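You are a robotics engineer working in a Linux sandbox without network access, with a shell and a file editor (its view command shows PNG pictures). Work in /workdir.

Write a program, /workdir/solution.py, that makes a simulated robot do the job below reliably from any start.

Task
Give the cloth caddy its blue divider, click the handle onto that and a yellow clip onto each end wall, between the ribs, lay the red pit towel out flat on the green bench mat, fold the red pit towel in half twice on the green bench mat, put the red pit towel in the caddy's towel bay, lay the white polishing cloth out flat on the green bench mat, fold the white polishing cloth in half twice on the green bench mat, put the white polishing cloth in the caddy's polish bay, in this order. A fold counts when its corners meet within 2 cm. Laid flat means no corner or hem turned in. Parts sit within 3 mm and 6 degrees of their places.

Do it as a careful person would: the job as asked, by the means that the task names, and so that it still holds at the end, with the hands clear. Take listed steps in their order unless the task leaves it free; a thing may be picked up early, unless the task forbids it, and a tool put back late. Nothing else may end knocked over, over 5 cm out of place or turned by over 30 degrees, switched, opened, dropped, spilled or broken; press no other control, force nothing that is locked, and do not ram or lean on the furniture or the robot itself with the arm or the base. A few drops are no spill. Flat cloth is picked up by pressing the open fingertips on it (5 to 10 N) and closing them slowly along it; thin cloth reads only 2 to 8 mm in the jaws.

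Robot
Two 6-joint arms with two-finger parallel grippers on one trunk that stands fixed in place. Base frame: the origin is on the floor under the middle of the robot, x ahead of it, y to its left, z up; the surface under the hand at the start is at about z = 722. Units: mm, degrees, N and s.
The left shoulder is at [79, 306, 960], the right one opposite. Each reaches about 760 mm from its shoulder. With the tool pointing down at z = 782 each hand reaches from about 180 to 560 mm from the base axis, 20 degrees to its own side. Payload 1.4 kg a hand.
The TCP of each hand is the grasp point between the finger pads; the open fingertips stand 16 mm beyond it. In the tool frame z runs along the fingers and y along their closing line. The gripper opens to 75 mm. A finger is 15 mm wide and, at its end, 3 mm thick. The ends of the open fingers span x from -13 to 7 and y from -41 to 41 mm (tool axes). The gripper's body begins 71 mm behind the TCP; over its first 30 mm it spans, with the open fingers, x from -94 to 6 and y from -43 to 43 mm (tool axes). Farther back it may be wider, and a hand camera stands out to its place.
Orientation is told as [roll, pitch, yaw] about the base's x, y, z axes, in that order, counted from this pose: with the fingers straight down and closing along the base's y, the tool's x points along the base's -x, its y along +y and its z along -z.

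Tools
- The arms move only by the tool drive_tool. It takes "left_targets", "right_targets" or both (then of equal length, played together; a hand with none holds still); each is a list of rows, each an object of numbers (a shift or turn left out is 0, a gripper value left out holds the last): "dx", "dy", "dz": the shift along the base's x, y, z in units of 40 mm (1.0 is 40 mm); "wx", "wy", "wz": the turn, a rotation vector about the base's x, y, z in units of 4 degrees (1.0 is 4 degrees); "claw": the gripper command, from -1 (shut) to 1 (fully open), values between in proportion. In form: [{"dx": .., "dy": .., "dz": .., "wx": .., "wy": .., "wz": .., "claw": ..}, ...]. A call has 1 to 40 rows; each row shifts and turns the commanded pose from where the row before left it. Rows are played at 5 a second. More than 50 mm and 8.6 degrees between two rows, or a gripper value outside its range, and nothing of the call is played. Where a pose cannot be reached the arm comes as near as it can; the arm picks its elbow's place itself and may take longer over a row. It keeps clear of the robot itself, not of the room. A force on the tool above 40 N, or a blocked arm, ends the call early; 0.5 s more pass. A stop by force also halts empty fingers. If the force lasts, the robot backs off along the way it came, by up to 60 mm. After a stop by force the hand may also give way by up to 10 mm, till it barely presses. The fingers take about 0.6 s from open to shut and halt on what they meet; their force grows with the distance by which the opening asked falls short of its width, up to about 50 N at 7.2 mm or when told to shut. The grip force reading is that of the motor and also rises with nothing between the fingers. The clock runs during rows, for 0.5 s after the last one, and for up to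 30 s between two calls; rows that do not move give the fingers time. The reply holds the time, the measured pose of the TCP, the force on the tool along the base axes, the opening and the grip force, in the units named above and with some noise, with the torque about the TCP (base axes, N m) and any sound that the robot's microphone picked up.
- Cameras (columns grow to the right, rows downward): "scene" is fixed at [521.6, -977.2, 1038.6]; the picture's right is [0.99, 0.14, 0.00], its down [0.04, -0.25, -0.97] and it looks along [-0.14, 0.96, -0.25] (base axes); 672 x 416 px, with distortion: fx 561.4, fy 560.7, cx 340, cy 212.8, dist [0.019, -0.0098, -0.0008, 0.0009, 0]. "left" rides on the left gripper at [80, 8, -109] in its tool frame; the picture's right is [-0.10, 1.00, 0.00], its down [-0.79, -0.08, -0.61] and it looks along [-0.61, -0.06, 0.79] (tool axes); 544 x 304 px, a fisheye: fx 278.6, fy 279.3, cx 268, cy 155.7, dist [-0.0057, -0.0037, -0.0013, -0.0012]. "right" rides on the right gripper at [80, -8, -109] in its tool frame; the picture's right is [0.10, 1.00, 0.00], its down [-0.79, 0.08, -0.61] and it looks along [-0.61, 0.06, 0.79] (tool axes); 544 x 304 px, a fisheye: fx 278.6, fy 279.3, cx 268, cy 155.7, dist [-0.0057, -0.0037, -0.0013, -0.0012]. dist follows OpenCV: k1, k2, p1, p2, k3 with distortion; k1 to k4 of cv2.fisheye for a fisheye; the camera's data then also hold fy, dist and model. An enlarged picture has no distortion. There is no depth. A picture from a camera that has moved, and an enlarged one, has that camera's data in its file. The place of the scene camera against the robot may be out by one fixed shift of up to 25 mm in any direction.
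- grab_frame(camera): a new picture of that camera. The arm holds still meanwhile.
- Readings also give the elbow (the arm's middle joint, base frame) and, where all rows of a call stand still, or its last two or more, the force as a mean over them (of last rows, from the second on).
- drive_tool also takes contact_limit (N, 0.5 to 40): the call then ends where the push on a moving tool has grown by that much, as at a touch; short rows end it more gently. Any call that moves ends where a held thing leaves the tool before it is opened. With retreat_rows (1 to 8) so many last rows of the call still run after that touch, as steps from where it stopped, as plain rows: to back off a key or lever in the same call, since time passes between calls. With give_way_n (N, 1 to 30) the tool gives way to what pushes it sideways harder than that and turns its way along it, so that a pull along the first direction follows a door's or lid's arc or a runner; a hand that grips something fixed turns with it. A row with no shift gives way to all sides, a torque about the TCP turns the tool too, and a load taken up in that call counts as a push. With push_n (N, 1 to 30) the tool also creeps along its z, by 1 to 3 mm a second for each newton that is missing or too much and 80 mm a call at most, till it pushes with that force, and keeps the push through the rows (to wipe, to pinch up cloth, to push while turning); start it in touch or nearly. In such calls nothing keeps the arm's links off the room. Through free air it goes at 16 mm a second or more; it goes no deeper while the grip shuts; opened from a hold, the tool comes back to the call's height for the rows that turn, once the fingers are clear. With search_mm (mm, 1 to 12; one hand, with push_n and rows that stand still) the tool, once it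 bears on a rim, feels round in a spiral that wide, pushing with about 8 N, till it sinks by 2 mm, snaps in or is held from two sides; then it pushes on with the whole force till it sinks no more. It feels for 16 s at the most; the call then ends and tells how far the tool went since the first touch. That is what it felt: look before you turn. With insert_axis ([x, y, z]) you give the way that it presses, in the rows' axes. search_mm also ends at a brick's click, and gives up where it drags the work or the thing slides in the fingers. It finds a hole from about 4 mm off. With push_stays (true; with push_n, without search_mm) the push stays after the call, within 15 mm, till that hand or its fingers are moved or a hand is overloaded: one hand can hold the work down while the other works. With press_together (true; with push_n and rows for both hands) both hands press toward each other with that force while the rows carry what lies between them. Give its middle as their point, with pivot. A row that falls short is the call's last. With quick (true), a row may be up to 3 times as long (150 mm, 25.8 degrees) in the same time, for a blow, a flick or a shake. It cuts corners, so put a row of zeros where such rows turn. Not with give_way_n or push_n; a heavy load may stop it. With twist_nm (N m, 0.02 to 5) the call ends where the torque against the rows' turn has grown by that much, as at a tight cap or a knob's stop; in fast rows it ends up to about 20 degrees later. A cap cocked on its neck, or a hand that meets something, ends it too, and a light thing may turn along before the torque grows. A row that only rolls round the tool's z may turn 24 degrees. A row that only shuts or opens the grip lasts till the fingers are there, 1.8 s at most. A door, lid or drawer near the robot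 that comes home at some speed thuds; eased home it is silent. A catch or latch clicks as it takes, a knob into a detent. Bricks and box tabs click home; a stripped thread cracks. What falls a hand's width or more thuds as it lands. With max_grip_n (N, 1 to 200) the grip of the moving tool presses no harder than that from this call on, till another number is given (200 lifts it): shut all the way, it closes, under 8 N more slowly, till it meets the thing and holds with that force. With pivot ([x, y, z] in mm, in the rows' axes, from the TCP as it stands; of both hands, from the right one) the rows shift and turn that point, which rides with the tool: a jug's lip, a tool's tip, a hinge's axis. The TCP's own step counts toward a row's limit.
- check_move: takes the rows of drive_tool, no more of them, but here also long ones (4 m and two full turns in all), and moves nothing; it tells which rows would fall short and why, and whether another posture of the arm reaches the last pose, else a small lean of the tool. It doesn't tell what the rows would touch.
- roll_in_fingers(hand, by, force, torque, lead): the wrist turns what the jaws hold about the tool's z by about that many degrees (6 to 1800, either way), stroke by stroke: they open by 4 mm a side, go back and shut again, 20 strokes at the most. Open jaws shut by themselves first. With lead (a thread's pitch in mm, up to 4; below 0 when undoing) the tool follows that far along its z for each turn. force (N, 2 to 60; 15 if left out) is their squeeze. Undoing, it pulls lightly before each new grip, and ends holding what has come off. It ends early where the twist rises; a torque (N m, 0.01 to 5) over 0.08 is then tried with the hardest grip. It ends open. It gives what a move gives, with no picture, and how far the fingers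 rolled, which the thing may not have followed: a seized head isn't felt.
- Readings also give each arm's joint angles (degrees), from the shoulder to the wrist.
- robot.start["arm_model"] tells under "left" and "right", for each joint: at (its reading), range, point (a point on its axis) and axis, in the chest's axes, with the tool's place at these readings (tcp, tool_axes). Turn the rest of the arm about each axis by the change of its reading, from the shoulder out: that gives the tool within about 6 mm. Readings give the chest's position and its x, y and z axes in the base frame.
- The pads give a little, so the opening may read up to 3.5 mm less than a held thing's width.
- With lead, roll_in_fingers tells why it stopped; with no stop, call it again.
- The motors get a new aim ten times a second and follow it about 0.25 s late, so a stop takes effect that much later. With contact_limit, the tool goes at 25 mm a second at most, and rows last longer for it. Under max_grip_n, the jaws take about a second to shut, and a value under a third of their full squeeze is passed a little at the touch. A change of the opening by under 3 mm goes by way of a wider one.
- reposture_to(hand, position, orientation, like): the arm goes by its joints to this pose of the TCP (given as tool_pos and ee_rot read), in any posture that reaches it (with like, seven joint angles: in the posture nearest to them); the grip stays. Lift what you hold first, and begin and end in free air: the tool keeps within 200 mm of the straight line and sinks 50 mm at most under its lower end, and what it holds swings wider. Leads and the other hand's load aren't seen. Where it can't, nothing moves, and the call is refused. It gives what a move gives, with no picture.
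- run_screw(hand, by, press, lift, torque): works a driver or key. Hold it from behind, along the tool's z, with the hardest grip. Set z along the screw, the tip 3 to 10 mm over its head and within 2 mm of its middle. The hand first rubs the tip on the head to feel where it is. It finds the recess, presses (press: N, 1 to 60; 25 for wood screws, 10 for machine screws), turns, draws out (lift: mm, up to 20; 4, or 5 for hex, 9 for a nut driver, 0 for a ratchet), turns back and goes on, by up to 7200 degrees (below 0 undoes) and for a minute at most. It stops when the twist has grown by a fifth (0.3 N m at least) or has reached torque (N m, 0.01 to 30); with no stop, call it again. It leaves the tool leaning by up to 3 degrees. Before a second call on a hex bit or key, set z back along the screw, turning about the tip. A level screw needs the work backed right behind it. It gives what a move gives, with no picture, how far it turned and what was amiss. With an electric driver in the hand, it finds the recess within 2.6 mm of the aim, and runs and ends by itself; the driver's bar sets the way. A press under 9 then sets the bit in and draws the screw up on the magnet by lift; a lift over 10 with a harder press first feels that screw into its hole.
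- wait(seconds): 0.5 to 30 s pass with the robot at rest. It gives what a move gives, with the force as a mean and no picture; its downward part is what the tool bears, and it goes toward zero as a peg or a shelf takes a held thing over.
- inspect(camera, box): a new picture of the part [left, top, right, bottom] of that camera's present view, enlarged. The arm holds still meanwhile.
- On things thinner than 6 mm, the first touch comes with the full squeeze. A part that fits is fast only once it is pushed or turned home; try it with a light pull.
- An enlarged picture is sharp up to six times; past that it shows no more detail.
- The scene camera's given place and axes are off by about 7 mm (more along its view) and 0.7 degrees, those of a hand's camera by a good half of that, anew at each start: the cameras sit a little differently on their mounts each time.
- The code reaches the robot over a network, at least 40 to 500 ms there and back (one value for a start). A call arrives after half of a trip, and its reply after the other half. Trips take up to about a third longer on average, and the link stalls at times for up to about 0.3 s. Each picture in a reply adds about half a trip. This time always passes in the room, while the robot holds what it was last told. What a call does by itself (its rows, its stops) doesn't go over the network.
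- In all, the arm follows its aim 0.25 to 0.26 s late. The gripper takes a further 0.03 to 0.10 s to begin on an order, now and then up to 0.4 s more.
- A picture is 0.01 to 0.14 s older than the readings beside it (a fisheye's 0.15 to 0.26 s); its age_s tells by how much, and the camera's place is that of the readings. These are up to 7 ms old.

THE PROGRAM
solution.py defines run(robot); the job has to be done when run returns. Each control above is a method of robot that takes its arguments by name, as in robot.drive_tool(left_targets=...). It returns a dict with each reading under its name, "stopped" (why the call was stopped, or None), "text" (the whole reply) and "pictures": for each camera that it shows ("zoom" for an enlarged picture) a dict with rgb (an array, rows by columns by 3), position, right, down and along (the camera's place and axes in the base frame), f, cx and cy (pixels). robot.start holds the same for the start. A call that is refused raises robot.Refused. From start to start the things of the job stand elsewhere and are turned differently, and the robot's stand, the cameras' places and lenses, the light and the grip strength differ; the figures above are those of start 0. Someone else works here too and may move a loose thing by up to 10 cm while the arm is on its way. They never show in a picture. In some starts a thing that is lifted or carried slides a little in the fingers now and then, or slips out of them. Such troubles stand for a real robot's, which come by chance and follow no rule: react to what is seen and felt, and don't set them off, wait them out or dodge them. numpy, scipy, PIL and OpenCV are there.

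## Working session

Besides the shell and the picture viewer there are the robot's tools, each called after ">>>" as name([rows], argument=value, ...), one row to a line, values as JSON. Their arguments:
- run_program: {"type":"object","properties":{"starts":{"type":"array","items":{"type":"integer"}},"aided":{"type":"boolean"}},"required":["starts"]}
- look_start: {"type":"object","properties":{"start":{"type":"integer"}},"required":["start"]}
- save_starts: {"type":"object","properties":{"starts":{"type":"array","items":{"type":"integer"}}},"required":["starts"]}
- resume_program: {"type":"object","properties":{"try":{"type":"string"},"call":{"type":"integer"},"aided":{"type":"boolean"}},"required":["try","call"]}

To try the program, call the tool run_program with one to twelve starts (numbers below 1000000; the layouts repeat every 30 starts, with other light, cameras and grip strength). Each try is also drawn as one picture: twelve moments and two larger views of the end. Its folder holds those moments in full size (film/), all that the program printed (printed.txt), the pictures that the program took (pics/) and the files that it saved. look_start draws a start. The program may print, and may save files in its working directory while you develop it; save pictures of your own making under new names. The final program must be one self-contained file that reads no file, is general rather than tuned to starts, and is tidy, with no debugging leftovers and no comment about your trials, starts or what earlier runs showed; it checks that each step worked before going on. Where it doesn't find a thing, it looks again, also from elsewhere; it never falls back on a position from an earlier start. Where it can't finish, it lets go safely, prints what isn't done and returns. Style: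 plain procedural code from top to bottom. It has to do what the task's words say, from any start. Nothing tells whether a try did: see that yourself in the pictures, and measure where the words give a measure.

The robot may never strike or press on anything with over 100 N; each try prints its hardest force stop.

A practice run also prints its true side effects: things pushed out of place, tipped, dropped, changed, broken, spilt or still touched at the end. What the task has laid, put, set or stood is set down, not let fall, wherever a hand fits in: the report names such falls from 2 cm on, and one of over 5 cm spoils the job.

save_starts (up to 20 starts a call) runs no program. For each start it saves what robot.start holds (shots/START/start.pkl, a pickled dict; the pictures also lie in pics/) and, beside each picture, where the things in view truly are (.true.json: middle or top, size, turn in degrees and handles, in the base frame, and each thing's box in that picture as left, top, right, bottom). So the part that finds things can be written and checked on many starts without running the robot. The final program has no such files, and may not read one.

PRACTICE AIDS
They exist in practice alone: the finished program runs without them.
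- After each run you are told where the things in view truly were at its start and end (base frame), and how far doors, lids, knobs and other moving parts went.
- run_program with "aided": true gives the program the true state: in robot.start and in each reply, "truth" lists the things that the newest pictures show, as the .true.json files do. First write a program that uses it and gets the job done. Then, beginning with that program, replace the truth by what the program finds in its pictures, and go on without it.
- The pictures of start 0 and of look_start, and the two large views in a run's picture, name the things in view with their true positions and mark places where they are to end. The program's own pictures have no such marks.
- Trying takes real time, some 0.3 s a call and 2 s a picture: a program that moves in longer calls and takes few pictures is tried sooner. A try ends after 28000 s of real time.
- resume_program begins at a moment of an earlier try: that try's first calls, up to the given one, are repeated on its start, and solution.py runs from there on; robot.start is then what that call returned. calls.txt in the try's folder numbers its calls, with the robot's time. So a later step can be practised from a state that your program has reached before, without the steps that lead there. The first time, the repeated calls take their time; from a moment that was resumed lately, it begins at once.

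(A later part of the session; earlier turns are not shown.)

```bash
cd /workdir; ls; wc -l src/*; cat build.sh; cat src/a_motion.py
```

```text
E.pkl
build.sh
cal0.py
lib.py
mock.py
mont.py
obs.pkl
obs2.pkl
obs3.pkl
pics
runs
shots
show.py
solution.py
src
start0
sysid.pkl
t1.py
t10.py
t11.py
t12.py
t13.py
t14.py
t15.py
t16.py
t17.py
t18.py
t19.py
t2.py
t20.py
t21.py
t22.py
t23.py
t24.py
t25.py
t3.py
t4.py
t5.py
t6.py
t7.py
t8.py
t9.py
v
  342 src/a_motion.py
  354 src/b_vision.py
  378 src/c_parts.py
   58 src/dbg.py
   92 src/e2.py
   30 src/e3.py
    6 src/e4.py
   98 src/p0_base.py
   11 src/y_begin.py
 1369 total
#!/bin/bash
# ./build.sh e3  -> experiment ; ./build.sh -> final
cd /workdir/src
if [ -n "$1" ]; then cat [a-d]_*.py y_*.py dbg.py $1.py > ../solution.py; else cat [a-d]_*.py y_*.py z_*.py > ../solution.py; fi
"""Assembles the cloth caddy, then lays out, folds and stows the towel and the polishing cloth.

Lengths are in mm, angles in degrees. A pose is a pair (position, rotation matrix) in the base frame.
"""
import cv2
import numpy as np
from scipy.spatial.transform import Rotation

# ---------------------------------------------------------------- geometry

UP = np.array([0.0, 0.0, 1.0])
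FLAT = np.array([1.0, 1.0, 0.0])
S = {}  # what the program knows at present; filled by begin()


def turn(vector):
    return cv2.Rodrigues(np.radians(np.array(vector, float)))[0]


def yaw(angle):
    return turn([0, 0, angle])


def turn_vector(rotation):
    return Rotation.from_matrix(rotation).as_rotvec(degrees=True)


def length(vector):
    return np.linalg.norm(vector, axis=-1)


def unit(vector):
    vector = np.asarray(vector, float)
    return vector / (length(vector)[..., None] + 1e-12)


def bearing(vector):
    return np.degrees(np.arctan2(vector[1], vector[0]))


def wrap(angle, period=360):
    return (angle + period / 2) % period - period / 2


def place(pose, points):
    """From a pose's own frame to the frame that the pose is given in."""
    return pose[0] + np.asarray(points, float) @ pose[1].T


def local(pose, points):
    return (np.asarray(points, float) - pose[0]) @ pose[1]


def compose(a, b):
    return place(a, b[0]), a[1] @ b[1]


def invert(pose):
    return -pose[0] @ pose[1], pose[1].T


def raised(pose, height):
    return pose[0] + height * UP, pose[1]


def at_height(point, z):
    return np.array([point[0], point[1], z], float)


# ---------------------------------------------------------------- the arms

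SIDE = {'left': 1, 'right': -1}
DOWN = np.diag([-1.0, 1.0, -1.0])
TIP = np.array([4.0, 0.0, 16.0])  # the fingertips, in the tool frame
UPPER_ARM, FOREARM, WRIST, ELBOW_BEND = 264.0, 252.2, 74.0, np.radians(13.77)
FLANGE = np.array([44.06, 0.0, 166.3])
JOINT_LOW = np.array([-143, -83, 42, -83, 7, -113])
JOINT_HIGH = np.array([143, 113, 170, 83, 173, 113])
DEAD_BAND = np.array([0.5, 1.1, 0.95, 0.83, 0.84, 0.85])  # how far friction and play keep a joint behind its command
PLAY = np.array([0.2, 0.06, 0.05, 0.08, 0.12, 0.2])
STIFFNESS = np.array([80.0, 80.0, 80.0, 10.0, 10.0, 10.0])  # N m per radian
TABLE = 722.0
CLEAR = TABLE + 115  # a TCP this high passes over everything on the bench

# Calibration, estimated from the pictures. For each arm: joint offsets (6), the camera's shift and turn on its
# mount (6), the arm base's shift and turn (6) and sag (3). For the mat and the caddy: x, y and yaw.
SLOT = {'left': slice(0, 21), 'right': slice(21, 42), 'mat': slice(42, 45), 'caddy': slice(45, 48)}
ARM_GUESS = np.r_[0, -0.5, 0.2, np.zeros(13), -0.55, 0, 0.04, 0.07, 0.42]
ARM_SPREAD = np.r_[0.6, 0.8, 1, 2.4, 1.4, 2.7, 3, 3, 3.7, [0.35] * 3, 5, 3, 3, 0.3, 0.5, 0.4, 0.03, 0.1, 0.3]


def arm_base(hand):
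    return np.array([60.0, 300.0 * SIDE[hand], 960.0])


def forward(hand, joints):
    swing, shoulder, elbow, wrist, roll, spin = np.radians(joints)
    out = np.array([np.cos(swing), np.sin(swing), 0])
    side = np.array([-out[1], out[0], 0])
    pitch = shoulder + elbow + wrist
    links = np.array([UPPER_ARM, FOREARM, WRIST])
    slopes = np.array([shoulder, shoulder + elbow - ELBOW_BEND, pitch])
    centre = arm_base(hand) + out * (20 + links @ np.sin(slopes)) + UP * (links @ np.cos(slopes))
    ahead = out * np.sin(pitch) + UP * np.cos(pitch)
    x = out * np.cos(pitch) - UP * np.sin(pitch)
    y = side * np.sin(roll) - ahead * np.cos(roll)
    rotation = np.column_stack([x * np.cos(spin) + y * np.sin(spin), y * np.cos(spin) - x * np.sin(spin),
                                ahead * np.sin(roll) + side * np.cos(roll)])
    return centre + rotation @ FLANGE, rotation


def inverse(hand, pose):
    """Joint angles for a pose; the elbow comes out straight if the pose is too far away."""
    centre = pose[0] - pose[1] @ FLANGE - arm_base(hand)
    swing = np.arctan2(centre[1], centre[0])
    out = np.array([np.cos(swing), np.sin(swing), 0])
    side = np.array([-out[1], out[0], 0])
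    z = pose[1][:, 2]
    pitch = np.arctan2(z @ out, z[2]) % (2 * np.pi)
    radius, height = centre @ out - 20 - WRIST * np.sin(pitch), centre[2] - WRIST * np.cos(pitch)
    bend = np.arccos(min(1, (radius ** 2 + height ** 2 - UPPER_ARM ** 2 - FOREARM ** 2) / (2 * UPPER_ARM * FOREARM)))
    shoulder = np.arctan2(radius, height) - np.arctan2(FOREARM * np.sin(bend), UPPER_ARM + FOREARM * np.cos(bend))
    roll = np.arccos(max(-1, min(1, z @ side)))
    x = out * np.cos(pitch) - UP * np.sin(pitch)
    y = side * np.sin(roll) - (out * np.sin(pitch) + UP * np.cos(pitch)) * np.cos(roll)
    spin = np.arctan2(y @ pose[1][:, 0], x @ pose[1][:, 0])
    return np.degrees([swing, shoulder, bend + ELBOW_BEND, pitch - shoulder - bend - ELBOW_BEND, roll, spin])


def joint_error(errors, joints):
    """By how much the true joint angles exceed the motors' readings."""
    _, shoulder, elbow, wrist, roll, _ = np.radians(joints)
    on_wrist = (0.74 + 0.6 * np.sin(roll)) * np.sin(shoulder + elbow + wrist)
    on_elbow = on_wrist + 4.5 * np.sin(shoulder + elbow - ELBOW_BEND)
    error = errors[:6].copy()
    error[1:4] += errors[18:21] * [on_elbow + 7.9 * np.sin(shoulder), on_elbow, on_wrist]
    return error


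def base_error(hand, errors):
    rotation = turn(errors[15:18])
    shift = errors[12:15] + [4.4 * errors[3], 2.2 * errors[4], 0]  # wrist offsets turn the hand more than they move its tips
    return arm_base(hand) + shift - rotation @ arm_base(hand), rotation


def errors_of(hand):
    return S['calibration'][SLOT[hand]]


def reading(hand):
    rotation = Rotation.from_euler('xyz', S['reply'][hand + '_ee_rot'], degrees=True).as_matrix()
    return np.array(S['reply'][hand + '_tool_pos'], float), rotation @ DOWN


def opening(hand):
    return S['reply'][hand + '_opening']


def true_joints(hand, read, errors):
    joints = inverse(hand, read)
    return joints + joint_error(errors, joints) - PLAY * np.tanh((inverse(hand, S['command'][hand]) - joints) / 0.3)


def true_pose(hand, read, errors):
    return compose(base_error(hand, errors), forward(hand, true_joints(hand, read, errors)))


def tool(hand):
    """Where the TCP truly is."""
    return true_pose(hand, reading(hand), errors_of(hand))


def joints_for(hand, pose):
    return inverse(hand, compose(invert(base_error(hand, errors_of(hand))), pose))


def goal(hand):
    """Where the TCP will be after the moves planned so far."""
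    return compose(base_error(hand, errors_of(hand)), forward(hand, S['goal'][hand]))


def reserve(hand, pose):
    """The least distance of a joint from the end of its useful range; below zero the pose is out of reach."""
    joints = joints_for(hand, pose)
    return min((joints - JOINT_LOW).min(), (JOINT_HIGH - joints).min())


def aim(point, heading, tilt):
    """The pose with the fingertips at a point, leaning so that they point along a heading, with the jaws level."""
    rotation = yaw(heading) @ turn([0, -tilt, 0]) @ DOWN
    return point - rotation @ TIP, rotation


def outward(hand, point):
    return bearing(point - arm_base(hand))


def reach(hand, point, spin=0, tilt=0):
    """A pose with the fingertips at a point, leaning outward as nearly by the given tilt as the arm allows."""
    poses = []
    for lean in sorted(range(-30, 90, 3), key=lambda lean: abs(lean - tilt)):
        rotation = yaw(outward(hand, point)) @ turn([0, -lean, 0]) @ yaw(spin) @ DOWN
        poses.append((point - rotation @ TIP, rotation))
        if reserve(hand, poses[-1]) > 4:
            return poses[-1]
    return max(poses, key=lambda pose: reserve(hand, pose))


# ---------------------------------------------------------------- moving

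def forget_command(hand):
    """After a stop the robot takes the place where the hand stands as its new command."""
    S['command'][hand] = reading(hand)
    S['goal'][hand] = true_joints(hand, reading(hand), errors_of(hand))
    S['lead'][hand], S['trim'][hand] = np.zeros(6), np.zeros(6)
    S['push'][hand] = np.zeros(3)


def queue_row(hand):
    """Queues the command that takes the joints to their goal against friction and makes them give the push."""
    joints = S['goal'][hand]
    command = joints - joint_error(errors_of(hand), joints) + S['lead'][hand] + S['trim'][hand]
    if S['push'][hand].any():
        tip = place(forward(hand, joints), TIP)
        levers = np.array([place(forward(hand, joints + step), TIP) - tip for step in np.eye(6) * np.degrees(0.001)])
        command += np.degrees(levers @ S['push'][hand] / STIFFNESS)
    S['queue'][hand].append((forward(hand, np.clip(command, JOINT_LOW - [4, 4, 20, 4, 4, 4], JOINT_HIGH + 4)), S['claw'][hand]))


def route(hand, pose, count):
    """Joint angles along the straight line to a pose, or straight through joint space if that line can't be held."""
    start, first, last = goal(hand), S['goal'][hand], joints_for(hand, pose)
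    swing = turn_vector(pose[1] @ start[1].T)
    shares = np.arange(count + 1) / count
    path = np.array([joints_for(hand, (start[0] + share * (pose[0] - start[0]), turn(share * swing) @ start[1])) for share in shares])
    low, high = np.min([JOINT_LOW, first, last], 0) - 2, np.max([JOINT_HIGH, first, last], 0) + 2
    if (path < low).any() or (path > high).any() or np.abs(np.diff(path, axis=0)).max() > 30:
        path = first + shares[:, None] * (last - first)
    return path[1:]


def rows_needed(hand, pose, step):
    swing = max(length(turn_vector(pose[1] @ goal(hand)[1].T)), abs(joints_for(hand, pose)[5] - S['goal'][hand][5]) * 0.8)
    return int(max(length(pose[0] - goal(hand)[0]) / step, swing / 7)) + 1


def plan(hand, pose=None, claw=None, step=35, rows=None, push=None):
    """Queues a move (step: mm a row). The opening and the force on what the tips touch change evenly along it."""
    pose = pose or goal(hand)
    count = rows or rows_needed(hand, pose, step)
    for index, joints in enumerate(route(hand, pose, count)):
        S['lead'][hand] = np.clip(S['lead'][hand] + (joints - S['goal'][hand]) * DEAD_BAND / 0.2, -DEAD_BAND, DEAD_BAND)
        S['goal'][hand] = joints
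        if claw is not None:
            S['claw'][hand] += (claw - S['claw'][hand]) / (count - index)
        if push is not None:
            S['push'][hand] = S['push'][hand] + (push - S['push'][hand]) / (count - index)
        queue_row(hand)


def pause(hand, rows):
    for _ in range(rows):
        queue_row(hand)


def plan_together(poses, step=35, **options):
    """Queues moves of one or both hands that begin and end at the same time."""
    longest = max(len(S['queue'][hand]) for hand in poses)
    count = max(rows_needed(hand, pose, step) for hand, pose in poses.items())
    for hand, pose in poses.items():
        pause(hand, longest - len(S['queue'][hand]))
        plan(hand, pose, rows=count, **options)


def play():
    """Runs the queued moves. Tells whether they ran to their end."""
    hands = [hand for hand in SIDE if S['queue'][hand]]
    rows = {hand: [] for hand in hands}
    for index in range(max(len(queue) for queue in S['queue'].values())):
        steps = {}
        for hand in hands:
            pose, claw = S['queue'][hand][min(index, len(S['queue'][hand]) - 1)]
            steps[hand] = pose[0] - S['command'][hand][0], turn_vector(pose[1] @ S['command'][hand][1].T), claw
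            S['command'][hand] = pose
        parts = 1 + int(max(max(length(shift) / 49.5, length(swing) / 8.5) for shift, swing, _ in steps.values()))
        for hand, (shift, swing, claw) in steps.items():
            values = np.r_[shift / 40 / parts, swing / 4 / parts, np.clip(claw / 37.5 - 1, -1, 1)]
            rows[hand] += [dict(zip(('dx', 'dy', 'dz', 'wx', 'wy', 'wz', 'claw'), values.tolist()))] * parts
    S['queue'] = {hand: [] for hand in SIDE}
    for first in range(0, len(rows[hands[0]]) if hands else 0, 40):
        S['reply'] = S['robot'].drive_tool(**{hand + '_targets': rows[hand][first:first + 40] for hand in hands})
        S['clicks'] += 'click' in S['reply']['text']
        if S['reply']['stopped'] or 'out of reach' in S['reply']['text']:
            for hand in hands:
                forget_command(hand)
            return False
    return True


def travel(hand, pose, claw=None, height=CLEAR):
    """Queues a move that rises clear, crosses over and comes down to a pose."""
    start = goal(hand)
    if length((pose[0] - start[0]) * FLAT) > 12 or length(turn_vector(pose[1] @ start[1].T)) > 10:
        if start[0][2] < height - 5:
            plan(hand, raised(start, height - start[0][2]))
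        S['trim'][hand] = np.zeros(6)
        plan(hand, raised(pose, max(0, height - pose[0][2])), claw, step=42)
    plan(hand, pose, claw, step=25)


def tips(hand):
    return place(tool(hand), TIP)


def relax(hand):
    """Queues a row that takes all force off the hand where it stands."""
    S['goal'][hand] = joints_for(hand, tool(hand))
    S['lead'][hand], S['trim'][hand], S['push'][hand] = np.zeros(6), np.zeros(6), np.zeros(3)
    queue_row(hand)


def settle(hand, pose, tolerance=1.0, tries=5):
    """Comes down to a nearby pose with the same run-up of all joints each time, and trims out what friction leaves."""
    target = joints_for(hand, pose)
    descent = target - joints_for(hand, raised(pose, 9))
    way = np.where(descent < 0, -1, 1)
    for _ in range(tries):
        if length(goal(hand)[0] - pose[0]) > 14:
            plan(hand, raised(pose, 9), step=12)
        for share, lead in ((1, -1), (1, -1), (0.6, 1), (0.25, 1), (0, 1), (0, 1)):
            S['goal'][hand] = target - share * way * np.clip(np.abs(descent), 0.7, 2.5)
            S['lead'][hand] = lead * way * DEAD_BAND
            queue_row(hand)
        if not play():
            continue
        miss = place(pose, TIP) - tips(hand)
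        if length(miss * [1, 1, 0.5]) < tolerance and length(turn_vector(tool(hand)[1] @ pose[1].T)) < tolerance:
            return True
        S['trim'][hand] = np.clip(S['trim'][hand] + 0.85 * (target - joints_for(hand, tool(hand))), -1.5, 1.5)
    return False
```

```bash
cd /workdir; cat src/b_vision.py
```

```text
# ---------------------------------------------------------------- pictures

WIDE, AHEAD, BELOW, FINGERS = [60, 0, 484, 200], [90, 0, 454, 200], [90, 0, 454, 60], [170, 60, 370, 260]
MAT_TOP, FLOOR, RIM = TABLE + 2, TABLE + 4, TABLE + 44
MAT, CADDY, LABEL = np.array([320.0, 330.0, 2.0]), np.array([358.0, 178.0, 43.6]), np.array([42.0, 120.0, 0.0])


def finger_points(gap, side, margin=0.0):
    """Points on one finger, in the tool frame."""
    points = []
    for z in np.r_[16 + margin, 12:-36:-4, -45, -57, -66]:
        thickness = np.interp(-z, [-16, 13, 57], [3, 6, 24])
        for x in np.linspace(7 + margin, -6 - margin - 0.8 * (16 - z), 6):
            points += [[x, side * (gap / 2 + y), z] for y in (-margin, thickness / 2, thickness + margin)]
    return np.array(points)


def box_corners(size, centre=(0, 0, 0)):
    return np.array([[x, y, z] for x in (-0.5, 0.5) for y in (-0.5, 0.5) for z in (-0.5, 0.5)]) * size + centre


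def project(view, points):
    seen = local(view['camera'], points)
    return seen[..., :2] / np.maximum(seen[..., 2:], 1) * view['f'] + view['centre']


def cover(view, points):
    """The pixels that a convex body covers."""
    mask = np.zeros(view['rgb'].shape[:2], np.uint8)
    cv2.fillConvexPoly(mask, cv2.convexHull(np.clip(project(view, points), -9999, 9999).round().astype(np.int32)), 1)
    return mask > 0


def camera_mount(hand, errors):
    return S['mount'][hand][0] + errors[6:9], turn(errors[9:12]) @ S['mount'][hand][1]


def camera_pose(view, errors):
    return compose(true_pose(view['hand'], view['read'], errors), camera_mount(view['hand'], errors))


def picture_pose(picture):
    u, _, v = np.linalg.svd(np.column_stack([picture['right'], picture['down'], picture['along']]))
    return np.array(picture['position'], float), u @ v


def look(hand, box=AHEAD):
    """Takes an undistorted picture with a hand's camera."""
    if S['queue'][hand]:
        pause(hand, 1)
    play()
    picture = S['robot'].inspect(camera=hand, box=box)['pictures']['zoom']
    view = {'hand': hand, 'rgb': np.asarray(picture['rgb'], np.float32), 'f': picture['f'],
            'centre': np.array([picture['cx'], picture['cy']]) - 0.4,
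            'read': compose(picture_pose(picture), invert(S['mount'][hand]))}
    view['camera'] = camera_pose(view, errors_of(hand))
    view['tool'] = true_pose(hand, view['read'], errors_of(hand))
    view['hidden'] = cover(view, place(view['tool'], box_corners([100, 130, 40], [-42, 0, -82])))
    for side in (-1, 1):
        view['hidden'] |= cover(view, place(view['tool'], finger_points(opening(hand), side, 1.2)))
    return view


def blanked(view, boxes):
    """Marks what some boxes cover in a view as hidden."""
    for pose, size in boxes:
        corners = place(pose, box_corners(size + 3))
        if local(view['camera'], corners)[:, 2].min() > 10:
            view['hidden'] |= cover(view, corners)
    return view


def tint(view, name):
    """A picture that is above zero on things of one colour, with NaN where the hand is in the way."""
    red, green, blue = view['rgb'].transpose(2, 0, 1)
    light = (red + green + blue) / 3 + 10
    around = cv2.blur(light, (61, 61))
    value = {'green': lambda: np.minimum(green - red - 0.15 * light, green - blue) / around,
             'not green': lambda: np.minimum(0.2 - (green - red) / light, 0.2),
             'grey': lambda: 1.5 * (0.12 * light - green + blue) / around,
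             'dark': lambda: 0.6 - 0.8 * light / around,
             'black': lambda: np.log(60 / light),
             'wood': lambda: np.minimum(red - green, green - blue - 0.18 * light) / around,
             'yellow': lambda: np.minimum(np.minimum(green - 0.4 * red - 0.6 * blue - 0.27 * light, 2 * red - 1.7 * green) / light, 0.2),
             'blue': lambda: np.minimum(np.minimum(green - red - 0.4 * light, 2 * blue - 1.9 * green) / light, 0.25),
             'red': lambda: (red - 1.5 * green + 0.5 * blue - 0.3 * light) / around,
             'white': lambda: np.min([0.22 * light - green + red, 0.33 * light - red + blue, light - 85], axis=0) / around}[name]()
    value[view['hidden']] = np.nan
    return value


def sample(image, pixels):
    pixels = pixels.astype(np.float32)
    return cv2.remap(image, pixels[..., 0], pixels[..., 1], cv2.INTER_LINEAR, borderValue=(np.nan,) * 3)


def ground(centre, radius, step):
    """A level square grid of points; rows run along y and columns along x."""
    x, y = np.meshgrid(*[np.arange(-radius, radius + step / 2, step)] * 2)
    return np.dstack([x, y, 0 * x]) + centre


def find_rectangle(evidence, grid, size, border):
    """The pose of the rectangle that best holds positive evidence with negative evidence around it, and its score."""
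    step = grid[0, 1, 0] - grid[0, 0, 0]
    patch = ground(np.zeros(3), step * int((length(size[:2]) / 2 + border) / step + 1), step)
    evidence = np.nan_to_num(evidence).astype(np.float32)
    best = None, -1.0
    for angle in np.arange(-90, 90, 3 if size[0] > 100 else 6):
        beyond = (np.abs(patch @ yaw(angle))[..., :2] - size[:2] / 2).max(axis=2)
        inside, ring = beyond < 0, (beyond >= 0) & (beyond < border)
        score = cv2.filter2D(evidence, -1, np.float32(0.6 * inside / inside.sum() - 0.4 * ring / ring.sum()), borderType=cv2.BORDER_CONSTANT)
        _, top, _, (column, row) = cv2.minMaxLoc(score)
        if top > best[1]:
            best = (grid[row, column], yaw(angle)), top
    return best


def box_edges(size, centre, margin, spacing, top_only=False):
    """Points along a box's edges: for each its place and the normals of the two faces that meet there."""
    axes, edges = np.eye(3), []
    for along, first, second in ((1, 0, 2), (0, 1, 2)) + (() if top_only else ((2, 0, 1),)):
        half = size[along] / 2 - margin
        for one in (-axes[first], axes[first]):
            for other in ((UP,) if top_only else (-axes[second], axes[second])):
                for offset in np.linspace(-half, half, int(2 * half / spacing) + 1):
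                    edges.append([centre + (one + other) * size / 2 + offset * axes[along], one, other])
    return np.array(edges)


def placed_edges(pose, edges):
    edges = edges @ pose[1].T
    edges[:, 0] += pose[0]
    return edges


def find_edges(view, image, edges, span, outermost=False):
    """Looks across each edge for the steepest outward fall of the image. Gives which were found, where, and the normals."""
    pixels = project(view, edges[:, 0])
    normals = unit(project(view, edges[:, 0] + np.cross(edges[:, 1], edges[:, 2])) - pixels)[:, ::-1] * [1, -1]
    normals *= np.sign(((project(view, edges[:, 0] + edges[:, 1]) - pixels) * normals).sum(1))[:, None]
    offsets = np.arange(-span - 2, span + 2.1, 0.5)
    profile = sample(image, pixels[:, None] + normals[:, None] * offsets[:, None])
    fall = np.nan_to_num(profile[:, :-4] - profile[:, 4:])
    border = np.nancumsum(np.clip(10 * profile, -0.5, 1), axis=1).argmax(1)
    if outermost:
        fall[np.abs(offsets[2:-2] - offsets[border, None]) > 4] = 0
    peak, each = fall[:, 1:-1].argmax(1) + 1, np.arange(len(edges))
    before, top, after = fall[each, peak - 1], fall[each, peak], fall[each, peak + 1]
    offset = offsets[peak + 2] + 0.25 * (before - after) / np.minimum(before - 2 * top + after, -1e-9)
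    found = (top > 0.17) & (before > 0) & (after > 0) & (top >= before) & (top >= after)
    return found, pixels + normals * offset[:, None], normals


def misfit(view, points, pixels, normals):
    """How far points project from pixels along the normals, and the gradient of that by the points' places."""
    seen = local(view['camera'], points)
    slope = np.c_[normals, -(normals * seen[:, :2]).sum(1) / seen[:, 2]] * view['f'] / seen[:, 2:]
    return ((project(view, points) - pixels) * normals).sum(1), slope @ view['camera'][1].T


def by_motion(points, gradient, pivot):
    """The gradient by a shift and a turn of all points about a pivot."""
    return np.c_[gradient, np.radians(np.cross(points - pivot, gradient))]


def weights(residual, scale):
    return 0.2 / (1 + (residual / scale) ** 2) ** 2 / scale ** 2


def narrowing(span):
    return [(width, 0.45 * width - 0.75) for width in (45, 32, 20, 12, 7, 4, 3) if width <= span]


# ---------------------------------------------------------------- the mat, the caddy and the arms' errors

def frame(name, calibration=None):
    """The pose of the mat's or the caddy's middle, at floor level."""
    x, y, angle = (S['calibration'] if calibration is None else calibration)[SLOT[name]]
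    return np.array([x, y, 0.0]), yaw(angle)


def set_frame(name, pose):
    slot = SLOT[name]
    S['calibration'][slot] = pose[0][0], pose[0][1], bearing(pose[1][:, 0])
    S['covariance'][slot, :] = S['covariance'][:, slot] = 0
    S['covariance'][slot, slot] = np.diag([400.0, 400.0, 25.0])


LANDMARKS = [('mat', 'green', box_edges(MAT, (TABLE + 1) * UP, 15, 6, True)),
             ('caddy', 'grey', box_edges(CADDY, (TABLE + CADDY[2] / 2) * UP, 12, 6, True)),
             ('caddy', 'dark', np.vstack([box_edges(LABEL, np.array([x, 0, FLOOR + 0.6]), 3, 3, True) for x in (-69, 109)]))]


def sight_crossing(view, points, z):
    """Where the lines of sight to the points pass a height."""
    sight = view['camera'][0] - points
    return points + sight * (z - points[..., 2:]) / sight[..., 2:]


def over_caddy(view, points, z, margin):
    return (np.abs(local(frame('caddy'), sight_crossing(view, points, z))[..., :2]) < CADDY[:2] / 2 + margin).all(-1)


def in_sight(view, colour, edges):
    if colour == 'green':
        return ~(over_caddy(view, edges[:, 0], RIM, 6) | over_caddy(view, edges[:, 0], RIM - 20, 6))
    if colour == 'grey':
        return ((view['camera'][0] - edges[:, 0]) * edges[:, 1]).sum(1) < -10
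    return over_caddy(view, edges[:, 0], RIM, -9)


def locate(view, span=12, names=('mat', 'caddy'), least=0.5):
    """Fits the calibration to the edges of the mat, the caddy and its labels. Gives the share of them that fit, by name.

    The fit is kept unless one of the shares is below the least one."""
    slot, count = SLOT[view['hand']], len(S['calibration'])
    prior = np.r_[S['calibration'], np.zeros(6)]  # the last six: what this one view is off by besides
    certainty = np.diag(np.r_[np.zeros(count), [0.5 ** -2] * 3, [0.15 ** -2] * 3])
    certainty[:count, :count] = np.linalg.inv(S['covariance'])
    camera = camera_pose(view, prior[slot])
    moves = np.c_[np.zeros((6, count)), np.eye(6)]
    for index, step in enumerate(np.eye(21) * 0.01):
        moved = camera_pose(view, prior[slot] + step)
        moves[:, slot.start + index] = np.r_[moved[0] - camera[0], turn_vector(moved[1] @ camera[1].T)] / 0.01
    landmarks = [(name, colour, edges, tint(view, colour)) for name, colour, edges in LANDMARKS if name in names]
    state, first_guess = prior.copy(), camera
    view['camera'] = camera
    for width, scale in narrowing(span):
        matches, shown = [], dict.fromkeys(names, 8)
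        for name, colour, edges, image in landmarks:
            placed = placed_edges(frame(name, state), edges)
            visible = in_sight(view, colour, placed) & np.isfinite(sample(image, project(view, placed[:, :1]))[:, 0])
            found, pixels, normals = find_edges(view, image, placed, width, colour == 'dark' and width > 4)
            found &= visible
            matches.append((name, edges[found, 0], pixels[found], normals[found]))
            shown[name] += visible.sum()
        for _ in range(3):
            normal, pull, fitting = certainty.copy(), certainty @ (state - prior), dict.fromkeys(names, 8)
            for name, points, pixels, normals in matches:
                points = place(frame(name, state), points)
                residual, gradient = misfit(view, points, pixels, normals)
                jacobian = -by_motion(points, gradient, view['camera'][0]) @ moves
                jacobian[:, SLOT[name]] = by_motion(points, gradient, frame(name, state)[0])[:, [0, 1, 5]]
                weighted = jacobian.T * weights(residual, scale)
                normal, pull = normal + weighted @ jacobian, pull + weighted @ residual
                fitting[name] += (np.abs(residual) < 1.2).sum()
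            state -= np.linalg.solve(normal, pull)
            camera = camera_pose(view, state[slot])
            view['camera'] = camera[0] + state[-6:-3], turn(state[-3:]) @ camera[1]
    shares = {name: fitting[name] / shown[name] for name in names}
    if min(shares.values()) >= least:
        S['calibration'], S['covariance'] = state[:count], np.linalg.inv(normal)[:count, :count]
    else:
        view['camera'] = first_guess
    view['tool'] = compose(view['camera'], invert(camera_mount(view['hand'], errors_of(view['hand']))))
    return shares


def measure_fingertips(hand):
    """Fixes the camera's place on the hand from where the open fingertips show against the mat."""
    travel(hand, sight_pose(hand, at_height(frame('mat')[0], MAT_TOP), 230, slant=0.58), 75)
    view, slot = look(hand, FINGERS), SLOT[hand]
    greenness = cv2.GaussianBlur(view['rgb'][..., 1] - view['rgb'][..., 0], (0, 0), 0.8)
    for side in (-1, 1):
        tip = np.array([6.6, side * (opening(hand) / 2 + 0.8), 15.7])
        shown = [project(dict(view, camera=camera_mount(hand, errors_of(hand) + step)), tip) for step in np.eye(22, 21, -1) * 0.01]
        left, top = np.maximum(shown[0].astype(int) - 40, 0)
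        window = greenness[top:top + 80, left:left + 80]
        _, labels, stats, _ = cv2.connectedComponentsWithStats(np.uint8(window < np.percentile(window, [3, 60]).mean()))
        if len(stats) < 2:
            continue
        rows, columns = np.nonzero(labels == 1 + stats[1:, cv2.CC_STAT_AREA].argmax())
        if rows.min() < 2:
            continue
        seen = np.array([left + columns[rows < rows.min() + 4].mean(), top + rows.min() - 0.5])
        jacobian = np.zeros((2, len(S['calibration'])))
        jacobian[:, slot] = (np.array(shown[1:]) - shown[0]).T / 0.01
        gain = S['covariance'] @ jacobian.T @ np.linalg.inv(jacobian @ S['covariance'] @ jacobian.T + np.eye(2) * 0.5)
        S['calibration'] = S['calibration'] + gain @ (seen - shown[0])
        S['covariance'] = S['covariance'] - gain @ jacobian @ S['covariance']


def find_landmark(name, views):
    """Finds the mat or the caddy in views from high above the bench."""
    size, colour = (MAT, 'green') if name == 'mat' else (CADDY, 'grey')
    grid = ground(np.array([480, 0, TABLE + size[2]]), 520, 5)
    evidence = sum(np.nan_to_num(np.sign(sample(tint(view, colour), project(view, grid)))) for view in views)
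    wood = np.any([sample(tint(view, 'wood'), project(view, grid)) > 0 for view in views], axis=0)
    bench = np.zeros(wood.shape, np.uint8)
    if wood.any():
        cv2.fillConvexPoly(bench, cv2.convexHull(cv2.findNonZero(np.uint8(wood))), 1)
    pose, score = find_rectangle(np.sign(evidence) * bench, grid, size, 20)
    if score > 0.5:
        set_frame(name, (pose[0], yaw(wrap(bearing(pose[1][:, 0]), 90 if name == 'mat' else 180))))
    return score > 0.5


def park(hand):
    travel(hand, reach(hand, np.array([270.0, 330.0 * SIDE[hand], 930.0])))


def change_to(hand):
    """Takes the other hand out of this one's way."""
    park('left' if hand == 'right' else 'right')
    play()


def sight_pose(hand, point, height, spin=0, least_tilt=0, slant=0.2):
    """A pose whose camera, at a height over a point, sees it at a slant to the fingers' direction (the tips are at 0.58)."""
    poses = []
    for tilt in range(least_tilt, 62, 2):
        rotation = yaw(outward(hand, point)) @ turn([0, -tilt, 0]) @ yaw(spin) @ DOWN
        sight = rotation @ [-slant, 0, 1]
        poses.append((point + sight * height / min(sight[2], -0.3) - rotation @ S['mount'][hand][0], rotation))
        if reserve(hand, poses[-1]) > 4:
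            return poses[-1]
    return max(poses, key=lambda pose: reserve(hand, pose))


def calibrate_on(hand, name, stances, refind):
    """Looks at the mat or the caddy in each stance (height, spin, tilt), until the model fits what the camera sees."""
    fitted = 0
    for stance in stances + [(340, 25, 0), (340, -25, 0)]:
        travel(hand, sight_pose(hand, at_height(frame(name)[0], TABLE), *stance), 75)
        view = look(hand, WIDE)
        if refind and not fitted and not find_landmark(name, [view]):
            continue
        if locate(view, 45, (name,), 0.6)[name] >= 0.6:
            fitted += 1
        if fitted == len(stances):
            return
    raise RuntimeError(f'the {name} does not show as expected')


def survey():
    """Finds the mat and the caddy, and calibrates both arms and cameras on them."""
    views = []
    for x, y, tilt in ((370, 170, 9), (330, 260, 3), (430, 120, 27)):
        plan_together({hand: reach(hand, np.array([x, y * SIDE[hand], 1030.0]), 0, tilt) for hand in SIDE}, claw=75)
        views += [look(hand, WIDE) for hand in SIDE]
        if find_landmark('mat', views) and find_landmark('caddy', views):
            break
    else:
        raise RuntimeError('the mat and the caddy were not both found')
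    park('left')
    measure_fingertips('right')
    calibrate_on('right', 'mat', [(340, 0, 0), (340, 70, 0), (340, -70, 0), (200, 0, 36)], True)
    change_to('left')
    measure_fingertips('left')
    calibrate_on('left', 'mat', [(340, 0, 0)], False)
    calibrate_on('left', 'caddy', [(340, 0, 0), (340, -70, 0), (340, 70, 0), (190, 20, 40)], True)
```

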